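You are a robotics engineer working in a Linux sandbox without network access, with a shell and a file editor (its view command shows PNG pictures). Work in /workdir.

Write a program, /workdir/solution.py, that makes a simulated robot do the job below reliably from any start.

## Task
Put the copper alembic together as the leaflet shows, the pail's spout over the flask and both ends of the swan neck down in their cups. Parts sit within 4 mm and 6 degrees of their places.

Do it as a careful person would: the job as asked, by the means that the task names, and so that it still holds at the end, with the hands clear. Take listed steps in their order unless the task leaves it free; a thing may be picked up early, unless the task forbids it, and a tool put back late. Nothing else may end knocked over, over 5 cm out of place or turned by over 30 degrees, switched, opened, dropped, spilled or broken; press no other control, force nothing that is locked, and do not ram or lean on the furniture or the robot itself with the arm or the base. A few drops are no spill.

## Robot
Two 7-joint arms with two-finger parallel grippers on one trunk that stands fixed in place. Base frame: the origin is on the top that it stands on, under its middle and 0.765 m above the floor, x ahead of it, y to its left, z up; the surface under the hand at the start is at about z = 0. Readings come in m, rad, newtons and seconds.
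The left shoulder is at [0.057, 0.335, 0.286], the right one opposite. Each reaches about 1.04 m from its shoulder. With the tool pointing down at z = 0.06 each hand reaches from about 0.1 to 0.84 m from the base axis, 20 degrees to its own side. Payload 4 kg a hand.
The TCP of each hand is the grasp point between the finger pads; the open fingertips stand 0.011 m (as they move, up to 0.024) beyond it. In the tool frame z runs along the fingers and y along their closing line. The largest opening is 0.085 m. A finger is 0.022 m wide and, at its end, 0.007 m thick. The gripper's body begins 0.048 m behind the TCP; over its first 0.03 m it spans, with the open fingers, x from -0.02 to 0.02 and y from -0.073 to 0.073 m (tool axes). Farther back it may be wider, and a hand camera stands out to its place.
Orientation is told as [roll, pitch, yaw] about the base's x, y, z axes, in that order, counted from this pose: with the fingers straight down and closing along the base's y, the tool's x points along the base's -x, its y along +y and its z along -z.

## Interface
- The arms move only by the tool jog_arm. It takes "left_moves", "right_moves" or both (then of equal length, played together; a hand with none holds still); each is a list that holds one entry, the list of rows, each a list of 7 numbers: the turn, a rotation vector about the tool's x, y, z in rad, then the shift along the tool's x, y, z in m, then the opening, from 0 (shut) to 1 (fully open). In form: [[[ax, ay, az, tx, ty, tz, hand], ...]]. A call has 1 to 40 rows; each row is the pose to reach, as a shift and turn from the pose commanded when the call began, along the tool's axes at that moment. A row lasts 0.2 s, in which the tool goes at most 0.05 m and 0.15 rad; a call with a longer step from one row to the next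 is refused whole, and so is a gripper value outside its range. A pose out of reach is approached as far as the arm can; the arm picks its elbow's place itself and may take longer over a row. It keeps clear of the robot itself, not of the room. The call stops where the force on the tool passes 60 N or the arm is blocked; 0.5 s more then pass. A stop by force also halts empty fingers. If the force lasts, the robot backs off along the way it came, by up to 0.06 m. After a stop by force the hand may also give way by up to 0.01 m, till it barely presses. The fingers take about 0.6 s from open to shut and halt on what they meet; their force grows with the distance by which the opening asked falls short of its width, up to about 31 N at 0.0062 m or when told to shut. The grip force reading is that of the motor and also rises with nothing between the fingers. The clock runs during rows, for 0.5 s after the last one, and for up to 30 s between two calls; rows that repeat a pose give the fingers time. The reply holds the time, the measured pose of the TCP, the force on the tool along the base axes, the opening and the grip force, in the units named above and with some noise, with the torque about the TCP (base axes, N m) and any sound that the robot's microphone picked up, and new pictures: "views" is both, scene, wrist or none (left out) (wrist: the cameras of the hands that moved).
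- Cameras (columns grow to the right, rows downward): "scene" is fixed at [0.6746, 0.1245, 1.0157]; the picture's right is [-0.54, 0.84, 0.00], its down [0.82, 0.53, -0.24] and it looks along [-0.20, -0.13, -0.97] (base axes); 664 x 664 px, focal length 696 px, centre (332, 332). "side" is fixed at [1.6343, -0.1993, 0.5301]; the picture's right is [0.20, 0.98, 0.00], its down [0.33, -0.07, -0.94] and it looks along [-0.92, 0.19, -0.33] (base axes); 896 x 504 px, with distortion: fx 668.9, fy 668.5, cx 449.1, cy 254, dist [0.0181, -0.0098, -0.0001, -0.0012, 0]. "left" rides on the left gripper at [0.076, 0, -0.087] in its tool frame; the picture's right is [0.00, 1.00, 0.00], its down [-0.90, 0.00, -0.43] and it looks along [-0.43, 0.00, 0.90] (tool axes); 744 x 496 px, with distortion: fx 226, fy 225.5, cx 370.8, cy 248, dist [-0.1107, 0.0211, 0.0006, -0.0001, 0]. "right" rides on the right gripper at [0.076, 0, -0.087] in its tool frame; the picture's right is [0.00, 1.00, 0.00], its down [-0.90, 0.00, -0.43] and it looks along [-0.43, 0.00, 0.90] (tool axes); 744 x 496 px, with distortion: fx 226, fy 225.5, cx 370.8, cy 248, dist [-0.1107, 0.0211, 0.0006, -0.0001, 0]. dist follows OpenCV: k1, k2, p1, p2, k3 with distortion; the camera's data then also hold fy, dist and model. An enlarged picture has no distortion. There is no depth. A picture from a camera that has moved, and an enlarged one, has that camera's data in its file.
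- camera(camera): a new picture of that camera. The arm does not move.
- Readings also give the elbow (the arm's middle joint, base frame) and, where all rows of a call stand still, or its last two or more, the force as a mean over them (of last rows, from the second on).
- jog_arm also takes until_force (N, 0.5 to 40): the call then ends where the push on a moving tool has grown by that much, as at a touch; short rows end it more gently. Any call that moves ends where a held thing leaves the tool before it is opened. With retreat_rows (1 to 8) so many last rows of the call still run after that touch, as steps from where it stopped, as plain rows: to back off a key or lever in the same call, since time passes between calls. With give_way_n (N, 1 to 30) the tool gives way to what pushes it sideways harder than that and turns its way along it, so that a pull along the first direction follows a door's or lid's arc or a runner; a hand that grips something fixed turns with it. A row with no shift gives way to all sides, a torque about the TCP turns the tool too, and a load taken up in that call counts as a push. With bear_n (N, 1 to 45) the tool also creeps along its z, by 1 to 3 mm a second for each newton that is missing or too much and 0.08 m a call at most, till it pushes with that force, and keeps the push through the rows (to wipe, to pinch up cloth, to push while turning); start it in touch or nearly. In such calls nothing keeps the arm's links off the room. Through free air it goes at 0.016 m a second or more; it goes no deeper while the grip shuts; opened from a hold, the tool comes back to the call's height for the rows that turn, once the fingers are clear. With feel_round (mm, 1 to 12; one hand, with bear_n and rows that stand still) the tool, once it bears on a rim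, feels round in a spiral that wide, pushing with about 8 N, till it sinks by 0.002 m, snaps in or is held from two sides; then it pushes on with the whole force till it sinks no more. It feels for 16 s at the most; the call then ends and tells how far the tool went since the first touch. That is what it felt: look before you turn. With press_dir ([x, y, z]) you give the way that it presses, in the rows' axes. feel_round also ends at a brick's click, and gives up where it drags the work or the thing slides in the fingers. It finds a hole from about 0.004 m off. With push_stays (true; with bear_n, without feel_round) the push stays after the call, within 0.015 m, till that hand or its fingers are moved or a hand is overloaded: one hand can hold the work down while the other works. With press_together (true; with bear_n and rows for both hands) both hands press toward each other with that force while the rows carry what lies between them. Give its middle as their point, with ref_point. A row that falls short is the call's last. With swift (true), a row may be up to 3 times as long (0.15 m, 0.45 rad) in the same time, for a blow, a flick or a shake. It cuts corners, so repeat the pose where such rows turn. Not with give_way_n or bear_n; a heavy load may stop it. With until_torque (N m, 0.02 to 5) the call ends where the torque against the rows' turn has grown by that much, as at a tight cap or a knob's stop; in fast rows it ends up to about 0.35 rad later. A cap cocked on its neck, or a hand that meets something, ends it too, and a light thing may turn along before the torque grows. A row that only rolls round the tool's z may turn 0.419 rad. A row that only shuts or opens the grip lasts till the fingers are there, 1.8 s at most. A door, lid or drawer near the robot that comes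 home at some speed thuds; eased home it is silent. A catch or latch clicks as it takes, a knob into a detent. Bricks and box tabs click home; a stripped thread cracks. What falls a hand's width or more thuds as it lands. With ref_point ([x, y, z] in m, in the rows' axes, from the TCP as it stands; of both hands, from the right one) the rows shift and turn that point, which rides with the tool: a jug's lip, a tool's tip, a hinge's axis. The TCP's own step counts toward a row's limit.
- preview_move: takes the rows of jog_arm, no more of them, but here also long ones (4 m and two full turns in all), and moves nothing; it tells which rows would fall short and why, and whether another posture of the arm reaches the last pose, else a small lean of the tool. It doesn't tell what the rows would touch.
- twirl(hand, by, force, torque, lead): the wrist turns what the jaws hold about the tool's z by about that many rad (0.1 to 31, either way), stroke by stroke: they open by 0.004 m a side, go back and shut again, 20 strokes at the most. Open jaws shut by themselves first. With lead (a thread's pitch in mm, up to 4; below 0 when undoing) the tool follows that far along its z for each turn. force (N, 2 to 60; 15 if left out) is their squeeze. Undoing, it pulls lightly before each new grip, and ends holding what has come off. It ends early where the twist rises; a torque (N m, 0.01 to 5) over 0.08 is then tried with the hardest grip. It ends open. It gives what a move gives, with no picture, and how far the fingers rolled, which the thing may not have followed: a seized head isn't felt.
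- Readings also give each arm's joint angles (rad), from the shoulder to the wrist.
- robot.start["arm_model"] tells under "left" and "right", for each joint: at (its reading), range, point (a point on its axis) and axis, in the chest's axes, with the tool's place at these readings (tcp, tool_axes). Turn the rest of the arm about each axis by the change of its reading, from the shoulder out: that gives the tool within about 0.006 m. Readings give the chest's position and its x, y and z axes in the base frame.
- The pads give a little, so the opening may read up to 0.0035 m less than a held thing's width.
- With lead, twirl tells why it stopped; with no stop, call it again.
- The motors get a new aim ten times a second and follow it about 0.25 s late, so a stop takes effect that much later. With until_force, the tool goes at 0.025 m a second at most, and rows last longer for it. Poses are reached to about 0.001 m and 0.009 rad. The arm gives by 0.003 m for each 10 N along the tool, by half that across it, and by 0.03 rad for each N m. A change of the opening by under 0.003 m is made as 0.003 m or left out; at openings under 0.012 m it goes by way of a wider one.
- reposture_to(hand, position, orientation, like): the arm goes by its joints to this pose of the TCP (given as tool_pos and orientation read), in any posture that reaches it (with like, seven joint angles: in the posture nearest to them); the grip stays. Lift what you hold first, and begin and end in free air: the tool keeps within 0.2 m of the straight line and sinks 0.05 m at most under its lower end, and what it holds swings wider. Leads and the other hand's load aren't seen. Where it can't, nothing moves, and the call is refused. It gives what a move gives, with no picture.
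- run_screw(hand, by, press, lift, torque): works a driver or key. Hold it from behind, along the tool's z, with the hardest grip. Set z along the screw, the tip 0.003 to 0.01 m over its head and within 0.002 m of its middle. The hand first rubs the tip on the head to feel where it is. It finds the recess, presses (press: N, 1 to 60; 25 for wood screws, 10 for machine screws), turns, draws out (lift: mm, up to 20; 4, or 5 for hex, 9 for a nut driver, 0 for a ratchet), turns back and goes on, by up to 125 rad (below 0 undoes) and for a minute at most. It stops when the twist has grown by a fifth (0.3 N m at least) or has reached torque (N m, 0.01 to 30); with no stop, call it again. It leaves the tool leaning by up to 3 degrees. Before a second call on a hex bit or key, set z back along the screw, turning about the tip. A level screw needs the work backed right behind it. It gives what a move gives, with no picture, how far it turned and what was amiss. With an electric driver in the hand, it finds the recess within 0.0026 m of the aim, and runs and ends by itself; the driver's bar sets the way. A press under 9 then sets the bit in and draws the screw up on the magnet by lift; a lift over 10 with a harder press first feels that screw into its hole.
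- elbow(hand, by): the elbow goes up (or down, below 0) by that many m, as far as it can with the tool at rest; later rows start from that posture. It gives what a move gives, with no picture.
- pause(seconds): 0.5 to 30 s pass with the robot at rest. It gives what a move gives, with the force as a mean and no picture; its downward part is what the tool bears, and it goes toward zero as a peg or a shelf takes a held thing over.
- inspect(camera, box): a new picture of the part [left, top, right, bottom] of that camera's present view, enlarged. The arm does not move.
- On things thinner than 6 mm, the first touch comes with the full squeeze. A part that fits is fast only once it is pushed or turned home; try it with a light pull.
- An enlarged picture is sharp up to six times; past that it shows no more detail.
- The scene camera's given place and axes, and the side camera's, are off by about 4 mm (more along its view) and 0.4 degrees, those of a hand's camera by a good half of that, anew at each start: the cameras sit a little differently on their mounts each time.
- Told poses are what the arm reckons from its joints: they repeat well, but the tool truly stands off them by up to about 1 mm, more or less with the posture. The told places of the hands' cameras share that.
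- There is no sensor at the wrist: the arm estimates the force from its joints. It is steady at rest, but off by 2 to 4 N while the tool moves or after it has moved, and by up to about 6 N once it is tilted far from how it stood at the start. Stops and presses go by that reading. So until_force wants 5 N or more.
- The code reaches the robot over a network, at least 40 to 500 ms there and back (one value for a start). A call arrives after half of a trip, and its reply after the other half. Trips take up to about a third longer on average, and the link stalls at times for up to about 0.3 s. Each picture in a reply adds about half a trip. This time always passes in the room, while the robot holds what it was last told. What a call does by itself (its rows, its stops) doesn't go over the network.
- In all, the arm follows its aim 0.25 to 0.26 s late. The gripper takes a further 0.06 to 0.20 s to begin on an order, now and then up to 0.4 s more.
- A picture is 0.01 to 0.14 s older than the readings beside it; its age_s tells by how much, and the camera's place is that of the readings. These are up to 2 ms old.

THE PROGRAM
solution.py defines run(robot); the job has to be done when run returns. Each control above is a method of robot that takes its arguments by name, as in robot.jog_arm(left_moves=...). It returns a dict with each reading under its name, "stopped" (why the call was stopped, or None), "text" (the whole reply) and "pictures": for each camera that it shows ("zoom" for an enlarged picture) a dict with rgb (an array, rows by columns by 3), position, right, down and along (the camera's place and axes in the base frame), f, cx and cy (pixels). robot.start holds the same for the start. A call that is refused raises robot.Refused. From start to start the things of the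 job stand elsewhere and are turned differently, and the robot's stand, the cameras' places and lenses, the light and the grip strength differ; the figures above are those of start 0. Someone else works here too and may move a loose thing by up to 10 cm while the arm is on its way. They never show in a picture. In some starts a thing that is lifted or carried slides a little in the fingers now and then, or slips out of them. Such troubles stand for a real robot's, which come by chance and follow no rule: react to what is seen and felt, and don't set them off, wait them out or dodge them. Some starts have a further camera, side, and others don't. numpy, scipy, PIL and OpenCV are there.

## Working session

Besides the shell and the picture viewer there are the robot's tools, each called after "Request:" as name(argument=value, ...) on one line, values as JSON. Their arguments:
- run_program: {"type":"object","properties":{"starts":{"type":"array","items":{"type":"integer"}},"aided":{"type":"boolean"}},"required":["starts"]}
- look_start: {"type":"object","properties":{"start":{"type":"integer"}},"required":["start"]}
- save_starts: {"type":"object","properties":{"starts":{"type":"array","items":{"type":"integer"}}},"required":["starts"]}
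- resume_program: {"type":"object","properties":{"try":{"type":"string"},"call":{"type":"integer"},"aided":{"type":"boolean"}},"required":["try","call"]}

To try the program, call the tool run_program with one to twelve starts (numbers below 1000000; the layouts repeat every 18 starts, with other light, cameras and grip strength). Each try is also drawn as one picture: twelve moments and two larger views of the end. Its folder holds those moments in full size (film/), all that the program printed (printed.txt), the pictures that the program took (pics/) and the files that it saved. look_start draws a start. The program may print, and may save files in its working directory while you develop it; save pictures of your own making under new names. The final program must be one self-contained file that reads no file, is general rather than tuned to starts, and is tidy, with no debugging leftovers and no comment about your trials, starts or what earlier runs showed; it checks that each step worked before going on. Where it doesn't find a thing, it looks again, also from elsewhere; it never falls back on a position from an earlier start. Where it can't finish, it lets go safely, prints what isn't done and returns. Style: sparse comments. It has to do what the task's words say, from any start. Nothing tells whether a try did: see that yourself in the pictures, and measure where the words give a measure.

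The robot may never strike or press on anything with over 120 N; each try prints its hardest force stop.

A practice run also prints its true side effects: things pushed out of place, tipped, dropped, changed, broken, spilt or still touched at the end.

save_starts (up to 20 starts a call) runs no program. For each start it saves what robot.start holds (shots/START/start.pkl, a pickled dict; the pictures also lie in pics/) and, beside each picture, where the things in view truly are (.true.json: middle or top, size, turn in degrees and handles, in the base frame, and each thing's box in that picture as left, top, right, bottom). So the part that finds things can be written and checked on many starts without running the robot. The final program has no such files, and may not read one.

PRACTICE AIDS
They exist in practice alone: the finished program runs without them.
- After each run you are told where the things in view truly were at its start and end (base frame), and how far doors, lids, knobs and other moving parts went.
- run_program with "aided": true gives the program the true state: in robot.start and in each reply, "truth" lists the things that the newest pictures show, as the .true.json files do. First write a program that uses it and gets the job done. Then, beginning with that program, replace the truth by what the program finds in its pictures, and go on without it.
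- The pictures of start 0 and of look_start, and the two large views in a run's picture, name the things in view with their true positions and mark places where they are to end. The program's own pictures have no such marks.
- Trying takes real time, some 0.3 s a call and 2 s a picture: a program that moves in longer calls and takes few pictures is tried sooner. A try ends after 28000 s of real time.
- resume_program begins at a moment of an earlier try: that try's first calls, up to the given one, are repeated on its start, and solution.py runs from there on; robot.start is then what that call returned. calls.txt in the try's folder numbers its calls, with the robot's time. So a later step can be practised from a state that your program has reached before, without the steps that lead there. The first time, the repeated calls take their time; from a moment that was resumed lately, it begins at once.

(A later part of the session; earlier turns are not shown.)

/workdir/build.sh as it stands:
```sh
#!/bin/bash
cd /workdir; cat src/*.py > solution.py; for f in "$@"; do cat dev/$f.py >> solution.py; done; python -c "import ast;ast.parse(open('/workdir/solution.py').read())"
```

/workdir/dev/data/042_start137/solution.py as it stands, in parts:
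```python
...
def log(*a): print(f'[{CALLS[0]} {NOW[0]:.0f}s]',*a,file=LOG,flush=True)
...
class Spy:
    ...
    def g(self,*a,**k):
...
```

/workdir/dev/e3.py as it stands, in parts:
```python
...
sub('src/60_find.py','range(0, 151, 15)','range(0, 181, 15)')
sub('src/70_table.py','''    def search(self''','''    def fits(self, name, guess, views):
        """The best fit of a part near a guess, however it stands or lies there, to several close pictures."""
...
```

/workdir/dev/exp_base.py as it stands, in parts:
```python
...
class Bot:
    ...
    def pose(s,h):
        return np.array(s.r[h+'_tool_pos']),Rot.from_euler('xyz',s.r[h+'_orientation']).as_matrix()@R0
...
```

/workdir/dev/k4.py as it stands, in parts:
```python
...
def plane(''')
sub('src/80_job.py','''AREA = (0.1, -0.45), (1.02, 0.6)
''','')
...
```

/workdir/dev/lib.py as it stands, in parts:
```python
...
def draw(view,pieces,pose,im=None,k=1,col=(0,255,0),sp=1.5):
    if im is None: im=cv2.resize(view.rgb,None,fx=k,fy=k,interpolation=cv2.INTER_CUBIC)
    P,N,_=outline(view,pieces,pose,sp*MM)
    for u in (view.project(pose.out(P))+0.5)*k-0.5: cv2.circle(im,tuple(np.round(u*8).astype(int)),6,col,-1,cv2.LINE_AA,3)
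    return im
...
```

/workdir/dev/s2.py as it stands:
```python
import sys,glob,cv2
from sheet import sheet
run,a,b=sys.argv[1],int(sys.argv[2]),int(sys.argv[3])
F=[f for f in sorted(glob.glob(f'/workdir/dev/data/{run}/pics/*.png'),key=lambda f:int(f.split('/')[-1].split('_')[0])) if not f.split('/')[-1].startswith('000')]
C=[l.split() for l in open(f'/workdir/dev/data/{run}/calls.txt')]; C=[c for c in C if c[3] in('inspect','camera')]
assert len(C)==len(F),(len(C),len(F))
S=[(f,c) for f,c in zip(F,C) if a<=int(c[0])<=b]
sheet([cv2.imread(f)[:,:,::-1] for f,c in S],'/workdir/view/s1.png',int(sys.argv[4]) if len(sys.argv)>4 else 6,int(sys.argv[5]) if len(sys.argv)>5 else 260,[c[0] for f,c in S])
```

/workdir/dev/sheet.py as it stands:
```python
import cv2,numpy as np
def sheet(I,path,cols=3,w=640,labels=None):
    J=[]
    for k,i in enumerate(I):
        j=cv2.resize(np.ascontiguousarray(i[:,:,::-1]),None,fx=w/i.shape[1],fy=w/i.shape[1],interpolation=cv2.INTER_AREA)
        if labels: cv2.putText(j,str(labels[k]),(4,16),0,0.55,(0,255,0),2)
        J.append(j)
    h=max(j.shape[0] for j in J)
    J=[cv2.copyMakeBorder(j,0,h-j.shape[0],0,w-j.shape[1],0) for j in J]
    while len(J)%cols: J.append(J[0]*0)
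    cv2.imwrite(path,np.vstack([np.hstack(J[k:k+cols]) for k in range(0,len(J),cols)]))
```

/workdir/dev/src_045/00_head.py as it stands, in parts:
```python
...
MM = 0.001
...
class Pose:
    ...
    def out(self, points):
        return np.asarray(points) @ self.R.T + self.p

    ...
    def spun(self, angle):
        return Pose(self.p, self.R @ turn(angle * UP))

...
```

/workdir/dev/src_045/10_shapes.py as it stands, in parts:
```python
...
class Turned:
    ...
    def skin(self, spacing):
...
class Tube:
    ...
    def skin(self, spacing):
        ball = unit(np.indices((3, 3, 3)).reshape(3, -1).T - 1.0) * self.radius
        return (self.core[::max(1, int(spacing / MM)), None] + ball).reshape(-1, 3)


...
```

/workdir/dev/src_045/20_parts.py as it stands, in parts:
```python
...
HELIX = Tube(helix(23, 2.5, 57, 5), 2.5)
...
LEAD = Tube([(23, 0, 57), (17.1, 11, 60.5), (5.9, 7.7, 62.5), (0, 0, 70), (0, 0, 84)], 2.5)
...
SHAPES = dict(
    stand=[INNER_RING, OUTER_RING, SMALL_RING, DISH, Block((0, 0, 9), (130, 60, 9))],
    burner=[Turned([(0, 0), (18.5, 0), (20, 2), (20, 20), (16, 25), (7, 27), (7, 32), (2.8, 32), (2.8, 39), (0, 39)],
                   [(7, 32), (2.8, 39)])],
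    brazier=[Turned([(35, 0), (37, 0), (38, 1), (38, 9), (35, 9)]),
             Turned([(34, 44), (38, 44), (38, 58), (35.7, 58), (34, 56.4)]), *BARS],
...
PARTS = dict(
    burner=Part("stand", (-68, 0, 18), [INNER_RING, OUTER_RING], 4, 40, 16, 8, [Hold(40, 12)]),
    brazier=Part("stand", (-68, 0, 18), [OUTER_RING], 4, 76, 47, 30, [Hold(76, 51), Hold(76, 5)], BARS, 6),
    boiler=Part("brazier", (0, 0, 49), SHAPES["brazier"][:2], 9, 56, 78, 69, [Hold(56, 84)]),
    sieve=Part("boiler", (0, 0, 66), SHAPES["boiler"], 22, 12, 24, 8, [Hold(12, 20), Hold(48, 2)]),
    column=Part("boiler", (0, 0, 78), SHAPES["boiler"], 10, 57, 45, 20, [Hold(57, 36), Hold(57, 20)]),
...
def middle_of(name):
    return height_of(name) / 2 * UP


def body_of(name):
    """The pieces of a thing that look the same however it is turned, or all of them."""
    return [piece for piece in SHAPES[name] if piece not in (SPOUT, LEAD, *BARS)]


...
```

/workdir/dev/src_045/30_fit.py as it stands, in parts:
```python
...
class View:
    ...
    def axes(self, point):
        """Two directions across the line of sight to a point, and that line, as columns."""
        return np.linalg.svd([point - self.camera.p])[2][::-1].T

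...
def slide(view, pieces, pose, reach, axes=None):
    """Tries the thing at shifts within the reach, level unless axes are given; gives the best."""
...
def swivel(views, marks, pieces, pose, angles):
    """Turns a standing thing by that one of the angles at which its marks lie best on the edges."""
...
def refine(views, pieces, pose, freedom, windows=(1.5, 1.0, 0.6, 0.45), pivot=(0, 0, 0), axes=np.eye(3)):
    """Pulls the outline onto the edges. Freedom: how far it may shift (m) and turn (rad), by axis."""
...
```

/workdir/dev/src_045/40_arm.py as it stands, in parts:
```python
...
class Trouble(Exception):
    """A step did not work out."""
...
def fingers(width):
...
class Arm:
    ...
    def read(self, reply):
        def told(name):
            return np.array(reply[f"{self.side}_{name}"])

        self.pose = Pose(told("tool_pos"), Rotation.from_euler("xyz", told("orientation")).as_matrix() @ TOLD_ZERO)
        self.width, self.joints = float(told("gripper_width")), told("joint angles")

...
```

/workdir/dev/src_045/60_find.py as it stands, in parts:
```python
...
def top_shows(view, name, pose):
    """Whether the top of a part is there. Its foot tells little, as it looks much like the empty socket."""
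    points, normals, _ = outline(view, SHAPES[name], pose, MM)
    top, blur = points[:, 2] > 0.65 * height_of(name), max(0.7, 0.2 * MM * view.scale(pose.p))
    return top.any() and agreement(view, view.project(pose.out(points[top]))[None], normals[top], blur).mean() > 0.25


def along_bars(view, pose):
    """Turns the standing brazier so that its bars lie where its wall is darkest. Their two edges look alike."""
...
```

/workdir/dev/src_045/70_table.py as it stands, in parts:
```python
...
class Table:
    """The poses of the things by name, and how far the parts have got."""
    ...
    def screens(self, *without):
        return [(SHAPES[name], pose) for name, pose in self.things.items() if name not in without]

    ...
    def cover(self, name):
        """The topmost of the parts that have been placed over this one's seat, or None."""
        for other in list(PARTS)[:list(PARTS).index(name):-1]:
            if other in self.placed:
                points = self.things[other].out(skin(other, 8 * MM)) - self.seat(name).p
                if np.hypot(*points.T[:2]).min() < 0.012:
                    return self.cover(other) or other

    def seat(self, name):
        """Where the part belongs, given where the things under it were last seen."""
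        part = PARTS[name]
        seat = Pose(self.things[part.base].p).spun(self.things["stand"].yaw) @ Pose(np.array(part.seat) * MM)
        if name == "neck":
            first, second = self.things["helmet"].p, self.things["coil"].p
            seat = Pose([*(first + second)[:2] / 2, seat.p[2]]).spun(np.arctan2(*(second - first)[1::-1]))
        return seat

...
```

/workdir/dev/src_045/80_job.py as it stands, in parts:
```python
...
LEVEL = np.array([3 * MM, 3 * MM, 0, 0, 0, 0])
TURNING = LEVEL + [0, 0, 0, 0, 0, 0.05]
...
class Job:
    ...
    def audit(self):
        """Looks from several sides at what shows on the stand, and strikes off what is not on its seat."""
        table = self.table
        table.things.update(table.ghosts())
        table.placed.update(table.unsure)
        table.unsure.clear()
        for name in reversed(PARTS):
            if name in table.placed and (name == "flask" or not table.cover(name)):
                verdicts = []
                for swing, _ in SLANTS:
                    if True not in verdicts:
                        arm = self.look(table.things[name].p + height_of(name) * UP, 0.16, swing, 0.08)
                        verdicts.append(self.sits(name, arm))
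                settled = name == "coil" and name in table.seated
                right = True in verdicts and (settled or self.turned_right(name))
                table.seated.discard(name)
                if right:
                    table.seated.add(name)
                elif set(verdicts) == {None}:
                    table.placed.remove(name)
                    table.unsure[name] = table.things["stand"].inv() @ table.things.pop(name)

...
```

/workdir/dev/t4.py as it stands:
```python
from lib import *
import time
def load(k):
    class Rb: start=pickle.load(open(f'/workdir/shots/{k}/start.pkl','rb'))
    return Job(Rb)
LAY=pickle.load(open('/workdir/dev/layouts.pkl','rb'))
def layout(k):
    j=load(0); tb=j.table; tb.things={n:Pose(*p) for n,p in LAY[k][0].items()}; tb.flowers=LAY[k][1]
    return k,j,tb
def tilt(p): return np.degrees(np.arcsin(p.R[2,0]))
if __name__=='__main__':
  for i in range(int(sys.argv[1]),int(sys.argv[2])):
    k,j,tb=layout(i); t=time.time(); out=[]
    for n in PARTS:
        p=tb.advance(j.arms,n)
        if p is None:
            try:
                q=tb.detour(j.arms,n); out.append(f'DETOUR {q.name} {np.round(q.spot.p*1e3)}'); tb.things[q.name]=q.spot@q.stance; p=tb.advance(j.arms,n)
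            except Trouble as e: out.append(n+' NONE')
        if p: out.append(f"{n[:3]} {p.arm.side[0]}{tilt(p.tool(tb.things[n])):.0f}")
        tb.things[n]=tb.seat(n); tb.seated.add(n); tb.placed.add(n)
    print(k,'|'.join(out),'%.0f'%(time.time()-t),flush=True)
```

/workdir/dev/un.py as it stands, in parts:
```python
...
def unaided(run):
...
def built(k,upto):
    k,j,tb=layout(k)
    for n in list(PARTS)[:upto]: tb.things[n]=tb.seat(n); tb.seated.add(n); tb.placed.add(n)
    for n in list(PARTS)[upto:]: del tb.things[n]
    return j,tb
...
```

View /workdir/view/s1.png

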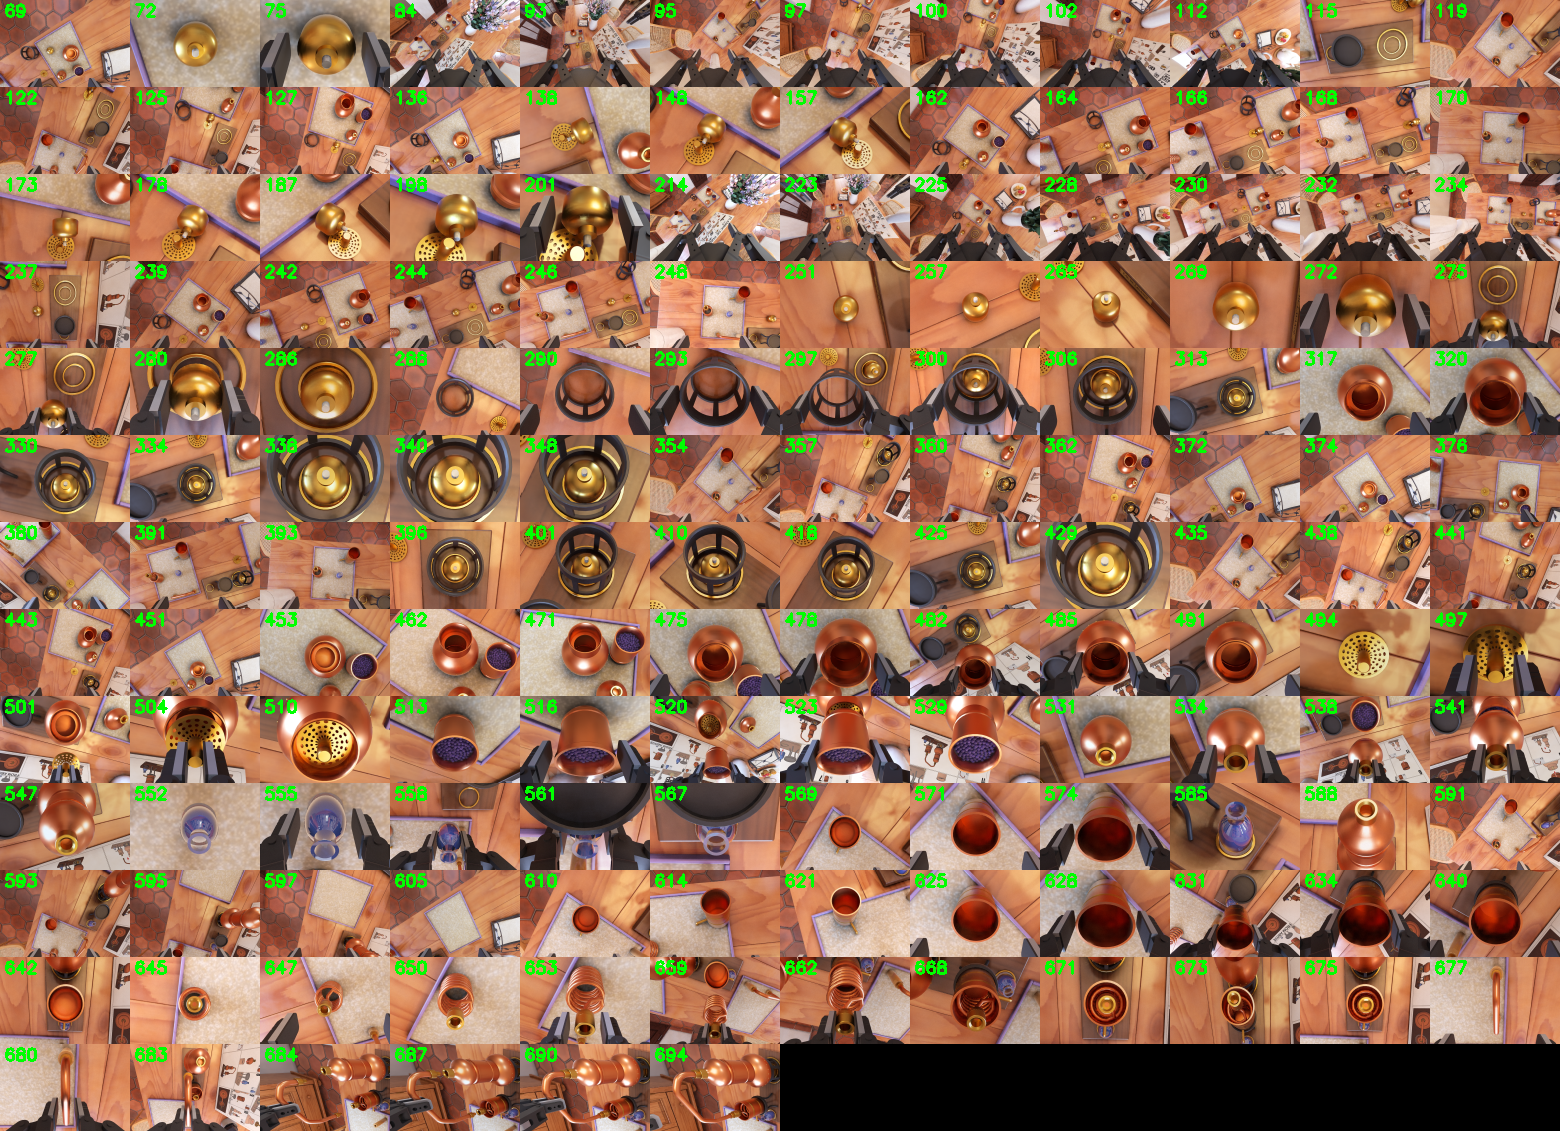

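```bash
cd /workdir/dev; cat > b8.py <<'EOF'
from un import *
view,C=unaided('045_start164')
j,tb=built(164%18,2)
print('stand',tb.things['stand'].p*1e3,'seat',tb.seat('burner').p*1e3)
for a in (0,1):
    v=view(334,a); b=body_of('brazier'); f=refine([v],b,slide(v,b,tb.things['brazier'],10*MM),LEVEL); g=refine([v],SHAPES['brazier'],along_bars(v,f.pose),TURNING); print(a,'brazier',g.pose.p*1e3,round(g.evidence,2))
tb.things['brazier']=g.pose
ims=[]
for c in (286,338,340,348,429):
  for a in (0,1):
    v=view(c,a,tb.screens('burner','brazier') if c<300 else tb.screens('burner')); pieces=SHAPES['burner']; pose=tb.seat('burner')
    s=slide(v,pieces,pose,8*MM,v.axes(pose.p).T[:2]); f=refine([v],pieces,s,[3*MM]*3+[0.03]*3)
    seat=Pose(pose.p).spun(f.pose.yaw); miss=f.pose.out(skin('burner',8*MM))-seat.out(skin('burner',8*MM))
    print(c,a,'slid',(s.p-pose.p)*1e3,'fit',(f.pose.p-pose.p)*1e3,'lean %.1f ev %.2f seen %.2f'%(np.degrees(f.pose.lean),f.evidence,f.seen),top_shows(v,'burner',f.pose),'miss %.1f %.1f'%(np.linalg.norm(miss[:,:2],axis=1).max()*1e3,miss[:,2].max()*1e3))
    if a==1: ims.append(draw(v,pieces,f.pose))
sheet(ims,'/workdir/view/s1.png',3,500,['286','338','340','348','429'])
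EOF
OMP_NUM_THREADS=1 python b8.py
```

```text
stand [440.39 -41.23  -0.  ] seat [488.61 -89.18  18.  ]
0 brazier [486.76 -90.58  18.  ] 0.6
1 brazier [485.13 -90.5   18.  ] 1.04
286 0 slid [-1.19 -2.01 -0.3 ] fit [-0.11 -2.69  1.49] lean 0.6 ev 1.41 seen 1.00 True miss 2.7 1.7
286 1 slid [-0.85 -0.95 -0.05] fit [-0.87 -1.12 -0.61] lean 0.6 ev 1.38 seen 0.94 True miss 1.4 -0.4
338 0 slid [-2.14 -0.9  -0.4 ] fit [-2.35 -1.67  2.2 ] lean 0.1 ev 1.46 seen 1.00 True miss 2.9 2.2
338 1 slid [-3.05 -2.19 -0.76] fit [-3.6  -3.43  2.38] lean 1.4 ev 1.40 seen 1.00 True miss 5.0 2.9
340 0 slid [-2.14 -0.88 -0.43] fit [-2.66 -1.73  2.42] lean 0.1 ev 1.49 seen 1.00 True miss 3.2 2.5
340 1 slid [-4.08 -2.88 -1.06] fit [-4.6  -2.89 -0.53] lean 1.3 ev 1.18 seen 0.96 True miss 5.4 -0.1
348 0 slid [-1.15 -0.47 -0.3 ] fit [-2.13 -0.43  2.66] lean 0.2 ev 1.41 seen 1.00 True miss 2.2 2.7
348 1 slid [-2.23 -0.37 -0.66] fit [-2.65 -0.22  0.34] lean 0.5 ev 1.45 seen 0.92 True miss 2.7 0.5
429 0 slid [-2.14 -0.91 -0.4 ] fit [-2.35 -1.79  2.16] lean 0.2 ev 1.46 seen 1.00 True miss 2.9 2.2
429 1 slid [-3.05 -2.2  -0.76] fit [-3.66 -3.54  2.48] lean 1.3 ev 1.40 seen 1.00 True miss 5.1 2.9
```

View /workdir/view/s1.png

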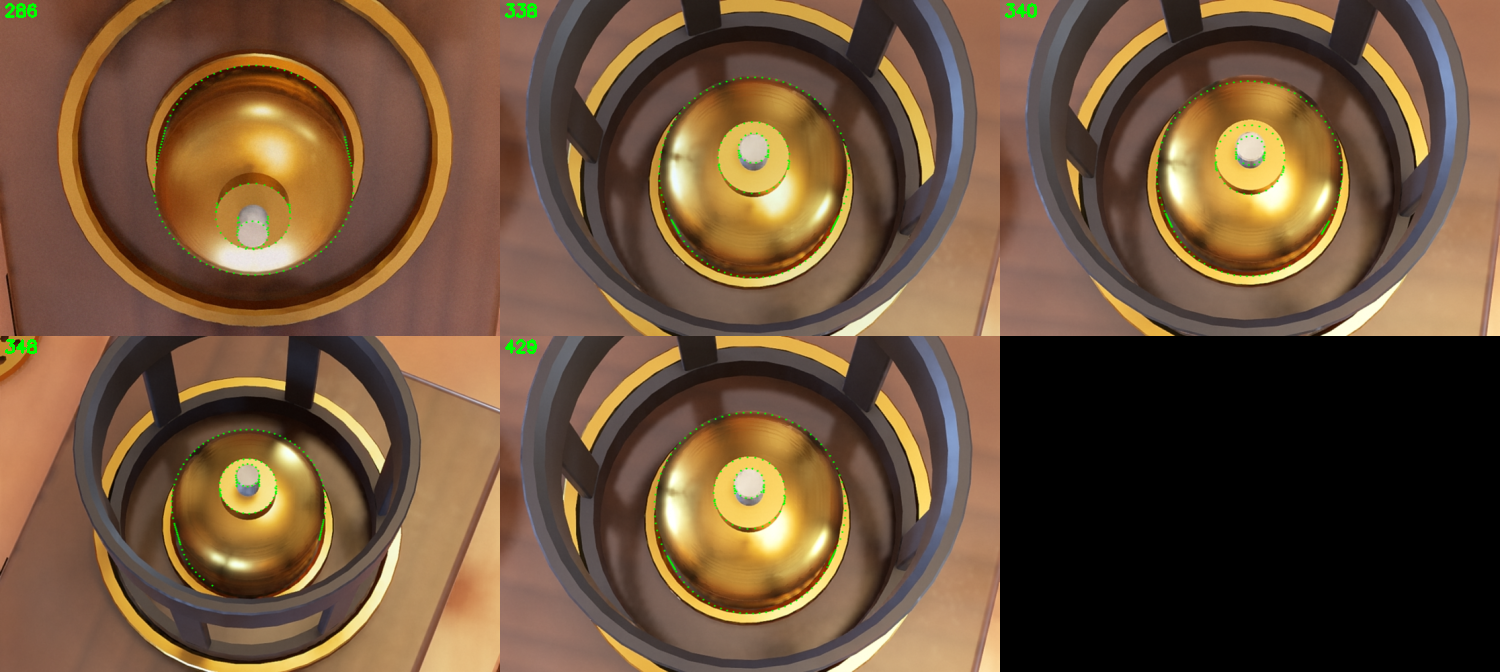

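```bash
cd /workdir/dev; python s2.py 045_start158 255 330 6 260
```

```text
(no output)
```

View /workdir/view/s1.png

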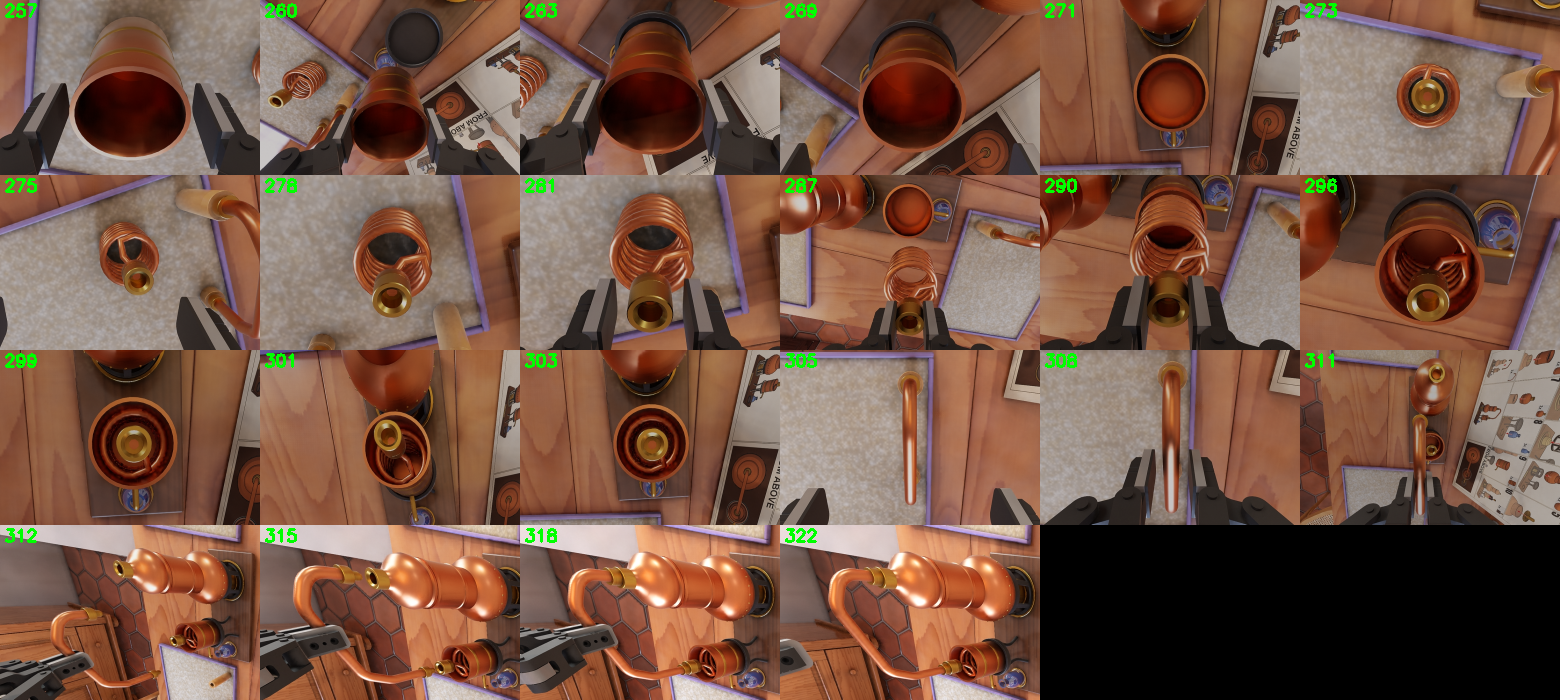

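```bash
cd /workdir/dev; cat > b9.py <<'EOF'
from un import *
def down(v,pose):
    pieces=[p for p in body_of('coil') if p is not HELIX]
    f=refine([v],pieces,slide(v,pieces,pose,10*MM),LEVEL); p=swivel([v],[LEAD],SHAPES['coil'],f.pose,np.radians(range(0,360,2)))
    return refine([v],pieces+[LEAD],p,TURNING)
def loc(v,pose,reach):
    return refine([v],SHAPES['coil'],slide(v,SHAPES['coil'],pose,reach*MM),TURNING,pivot=middle_of('coil'))
view,C=unaided('045_start158'); k,j,tb=layout(158%18); p=tb.things['coil']
for c,fn in ((273,down),(275,down),(278,lambda v,p:loc(v,p,15)),(281,lambda v,p:loc(v,p,6))):
    v=view(c,0)
    if c==281: v.screens=[(fingers(0.032),v.screens[0][1])]
    f=fn(v,p); p=f.pose; print(c,p.p*1e3,'turn',np.degrees(p.yaw).round(1),'true -70',round(f.evidence,2))
j,tb=built(158%18,9); p=tb.things['coil']; print('stand',np.degrees(tb.things['stand'].yaw))
for c in (299,301,303):
    f=down(view(c,0,tb.screens('coil')),p); p=f.pose; print(c,p.p*1e3,'turn',np.degrees(p.yaw).round(1),'true at end 133',round(f.evidence,2))
EOF
OMP_NUM_THREADS=1 python b9.py
```

```text
273 [374.   124.44   8.  ] turn -74.0 true -70 1.26
275 [373.87 124.94   8.  ] turn -71.3 true -70 1.17
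278 [373.97 124.12   8.  ] turn -71.5 true -70 1.08
281 [372.95 124.07   8.  ] turn -70.0 true -70 1.06
stand 137.99482296497717
299 [439.3  -58.76  95.  ] turn 128.2 true at end 133 1.15
301 [439.06 -58.69  95.  ] turn 134.0 true at end 133 1.2
303 [439.37 -58.65  95.  ] turn 124.9 true at end 133 1.16
```

```bash
cd /workdir; python - <<'EOF'
def sub(f,a,b):
    s=open(f).read(); assert s.count(a)==1,(f,a,s.count(a)); open(f,'w').write(s.replace(a,b))
sub('src/70_table.py','''have been placed over this one's seat, or None."""''','''have been placed over or around this one's seat, or None."""''')
sub('src/70_table.py','''points = self.things[other].out(skin(other, 8 * MM)) - self.seat(name).p''','''points = self.things[other].out(np.vstack([skin(other, 8 * MM), middle_of(other)])) - self.seat(name).p''')
sub('src/70_table.py','''    def seat(self, name):
''','''    def shut_in(self, name):
        """Whether later parts keep this one from being seen or knocked."""
        return "brazier" in self.seated if name == "burner" else name != "flask" and bool(self.cover(name))

    def seat(self, name):
''')
sub('src/80_job.py','''if name in table.placed and (name == "flask" or not table.cover(name)):''','''if name in table.placed and not table.shut_in(name):''')
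EOF
cd dev; cat > b10.py <<'EOF'
from un import *
for n in range(1,11):
    j,tb=built(2,n); print(list(PARTS)[n-1],'audits',[p for p in PARTS if p in tb.placed and not tb.shut_in(p)],'cover of burner',tb.cover('burner'))
EOF
OMP_NUM_THREADS=1 python b10.py
cat > burnoff.py <<'EOF'

_mount2=Job.mount; STRUCK=[]
def mount2(self,name,again):
    if name=='boiler' and len(STRUCK)<2:
        STRUCK.append(1)
        if len(STRUCK)==2: self.table.seated.discard('burner')
        raise Trouble(f'practice interruption {len(STRUCK)}')
    log('MOUNT',name); return _mount2(self,name,again)
Job.mount=mount2
Table.remaining=lambda self:[n for n in list(PARTS)[:3] if n not in self.seated]
EOF
cd ..; ./build.sh tail burnoff; awk 'length>120' src/*.py | wc -l
```

```text
burner audits ['burner'] cover of burner None
brazier audits ['brazier'] cover of burner brazier
boiler audits ['boiler'] cover of burner boiler
sieve audits ['sieve'] cover of burner sieve
column audits ['column'] cover of burner column
helmet audits ['helmet'] cover of burner helmet
flask audits ['helmet', 'flask'] cover of burner helmet
pail audits ['helmet', 'flask', 'pail'] cover of burner helmet
coil audits ['helmet', 'flask', 'coil'] cover of burner helmet
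neck audits ['flask', 'neck'] cover of burner neck
0
```

Request:
run_program(starts=[164,157], aided=true)

```text
start 164: the program ran to its end; ended at 907 s after 366 calls; force stops 0; side effects: none; picture: runs/046_start164/film.png
truly, at the start (base frame, m): alembic stand middle [0.44, -0.042, 0.049], turned 135.0 degrees; spirit burner middle [0.749, -0.055, 0.028], turned -175.0 degrees; onion helmet middle [0.623, -0.156, 0.042], turned 133.0 degrees; iron brazier ring middle [0.707, 0.053, 0.029], turned -149.0 degrees; lavender column middle [0.682, -0.244, 0.038], turned 133.0 degrees; copper boiler middle [0.765, -0.174, 0.052], turned 133.0 degrees; swan neck middle [0.276, 0.139, 0.075], turned 134.0 degrees; brass sieve middle [0.591, -0.039, 0.015], turned 126.0 degrees; cooling coil middle [0.283, 0.308, 0.061], turned -32.0 degrees; cooling pail middle [0.454, 0.257, 0.046], turned 147.0 degrees; blue glass flask middle [0.358, 0.218, 0.036], turned 154.0 degrees; alembic leaflet middle [0.271, -0.212, 0.133], turned 139.0 degrees; alembic part tray middle [0.345, 0.247, 0.043], turned 134.0 degrees; flower bunch middle [0.57, -0.456, 0.254], turned 45.0 degrees; flower jug middle [0.598, -0.458, 0.101], turned -5.0 degrees; alembic part tray middle [0.74, -0.142, 0.007], turned 133.0 degrees
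truly, at the end (base frame, m): alembic stand middle [0.44, -0.042, 0.049], turned 135.0 degrees; spirit burner middle [0.488, -0.09, 0.038], turned -175.0 degrees; onion helmet middle [0.623, -0.156, 0.042], turned 133.0 degrees; iron brazier ring middle [0.488, -0.09, 0.047], turned -164.0 degrees; lavender column middle [0.682, -0.244, 0.038], turned 133.0 degrees; copper boiler middle [0.489, -0.09, 0.111], turned 148.0 degrees; swan neck middle [0.276, 0.139, 0.075], turned 134.0 degrees; brass sieve middle [0.591, -0.039, 0.015], turned 126.0 degrees; cooling coil middle [0.283, 0.308, 0.061], turned -32.0 degrees; cooling pail middle [0.397, 0.324, 0.046], turned 146.0 degrees; blue glass flask middle [0.358, 0.218, 0.036], turned 154.0 degrees; alembic leaflet middle [0.271, -0.212, 0.133], turned 139.0 degrees; flower bunch middle [0.57, -0.456, 0.254], turned 45.0 degrees; alembic part tray middle [0.345, 0.247, 0.043], turned 134.0 degrees
Setback: practice interruption 1.
Setback: practice interruption 2.
The alembic is put together.

start 157: the program ran to its end; ended at 789 s after 335 calls; force stops 0; side effects: none; picture: runs/046_start157/film.png
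truly, at the start (base frame, m): alembic stand middle [0.486, 0.072, 0.049], turned 135.0 degrees; spirit burner middle [0.867, -0.009, 0.028], turned 134.0 degrees; onion helmet middle [0.643, -0.057, 0.042], turned 134.0 degrees; iron brazier ring middle [0.787, 0.067, 0.037], turned 134.0 degrees; lavender column middle [0.703, -0.145, 0.038], turned 134.0 degrees; copper boiler middle [0.786, -0.073, 0.052], turned 134.0 degrees; swan neck middle [0.31, 0.247, 0.075], turned 134.0 degrees; brass sieve middle [0.719, 0.175, 0.015], turned -87.0 degrees; cooling coil middle [0.483, 0.339, 0.061], turned 145.0 degrees; cooling pail middle [0.419, 0.427, 0.046], turned -155.0 degrees; blue glass flask middle [0.325, 0.366, 0.036], turned -166.0 degrees; flower bunch middle [0.606, -0.35, 0.254], turned 45.0 degrees; alembic part tray middle [0.379, 0.355, 0.043], turned 134.0 degrees; flower jug middle [0.633, -0.352, 0.101], turned -5.0 degrees; teapot lid middle [0.711, -0.69, 0.146], turned 45.0 degrees
truly, at the end (base frame, m): alembic stand middle [0.486, 0.072, 0.049], turned 135.0 degrees; spirit burner middle [0.534, 0.024, 0.038], turned 74.0 degrees; onion helmet middle [0.643, -0.057, 0.042], turned 134.0 degrees; iron brazier ring middle [0.535, 0.025, 0.047], turned 135.0 degrees; lavender column middle [0.704, -0.145, 0.038], turned 134.0 degrees; copper boiler middle [0.535, 0.025, 0.111], turned -166.0 degrees; swan neck middle [0.31, 0.247, 0.075], turned 134.0 degrees; brass sieve middle [0.719, 0.175, 0.015], turned -87.0 degrees; cooling coil middle [0.483, 0.339, 0.061], turned 145.0 degrees; cooling pail middle [0.419, 0.427, 0.046], turned -155.0 degrees; blue glass flask middle [0.325, 0.366, 0.036], turned -166.0 degrees; flower bunch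 middle [0.606, -0.35, 0.254], turned 45.0 degrees; alembic leaflet middle [0.328, -0.061, 0.133], turned 134.0 degrees; alembic part tray middle [0.379, 0.355, 0.043], turned 134.0 degrees
Setback: practice interruption 1.
Setback: practice interruption 2.
The alembic is put together.
```

```bash
cd /workdir; ./build.sh; md5sum solution.py; grep -c "development only" solution.py; grep -hE "MOUNT|TROUBLE|EXC|!!|MOVED" runs/046_*/log.txt | cut -c1-140
```

```text
1161f864b219b2d44ed0531aeaa0c7c9  solution.py
0
[73 163s] MOUNT burner
[105 244s] MOUNT brazier
[195 439s] MOUNT burner
[235 533s] MOUNT brazier
[275 643s] MOUNT boiler
[91 230s] MOUNT burner
[120 286s] MOUNT brazier
[239 564s] MOUNT burner
[274 648s] MOUNT brazier
[290 686s]    MOVED cooling pail [0.454, 0.257, 0.046] 147.0 -> [0.397, 0.324, 0.046] 146.0 0
[319 775s] MOUNT boiler
```

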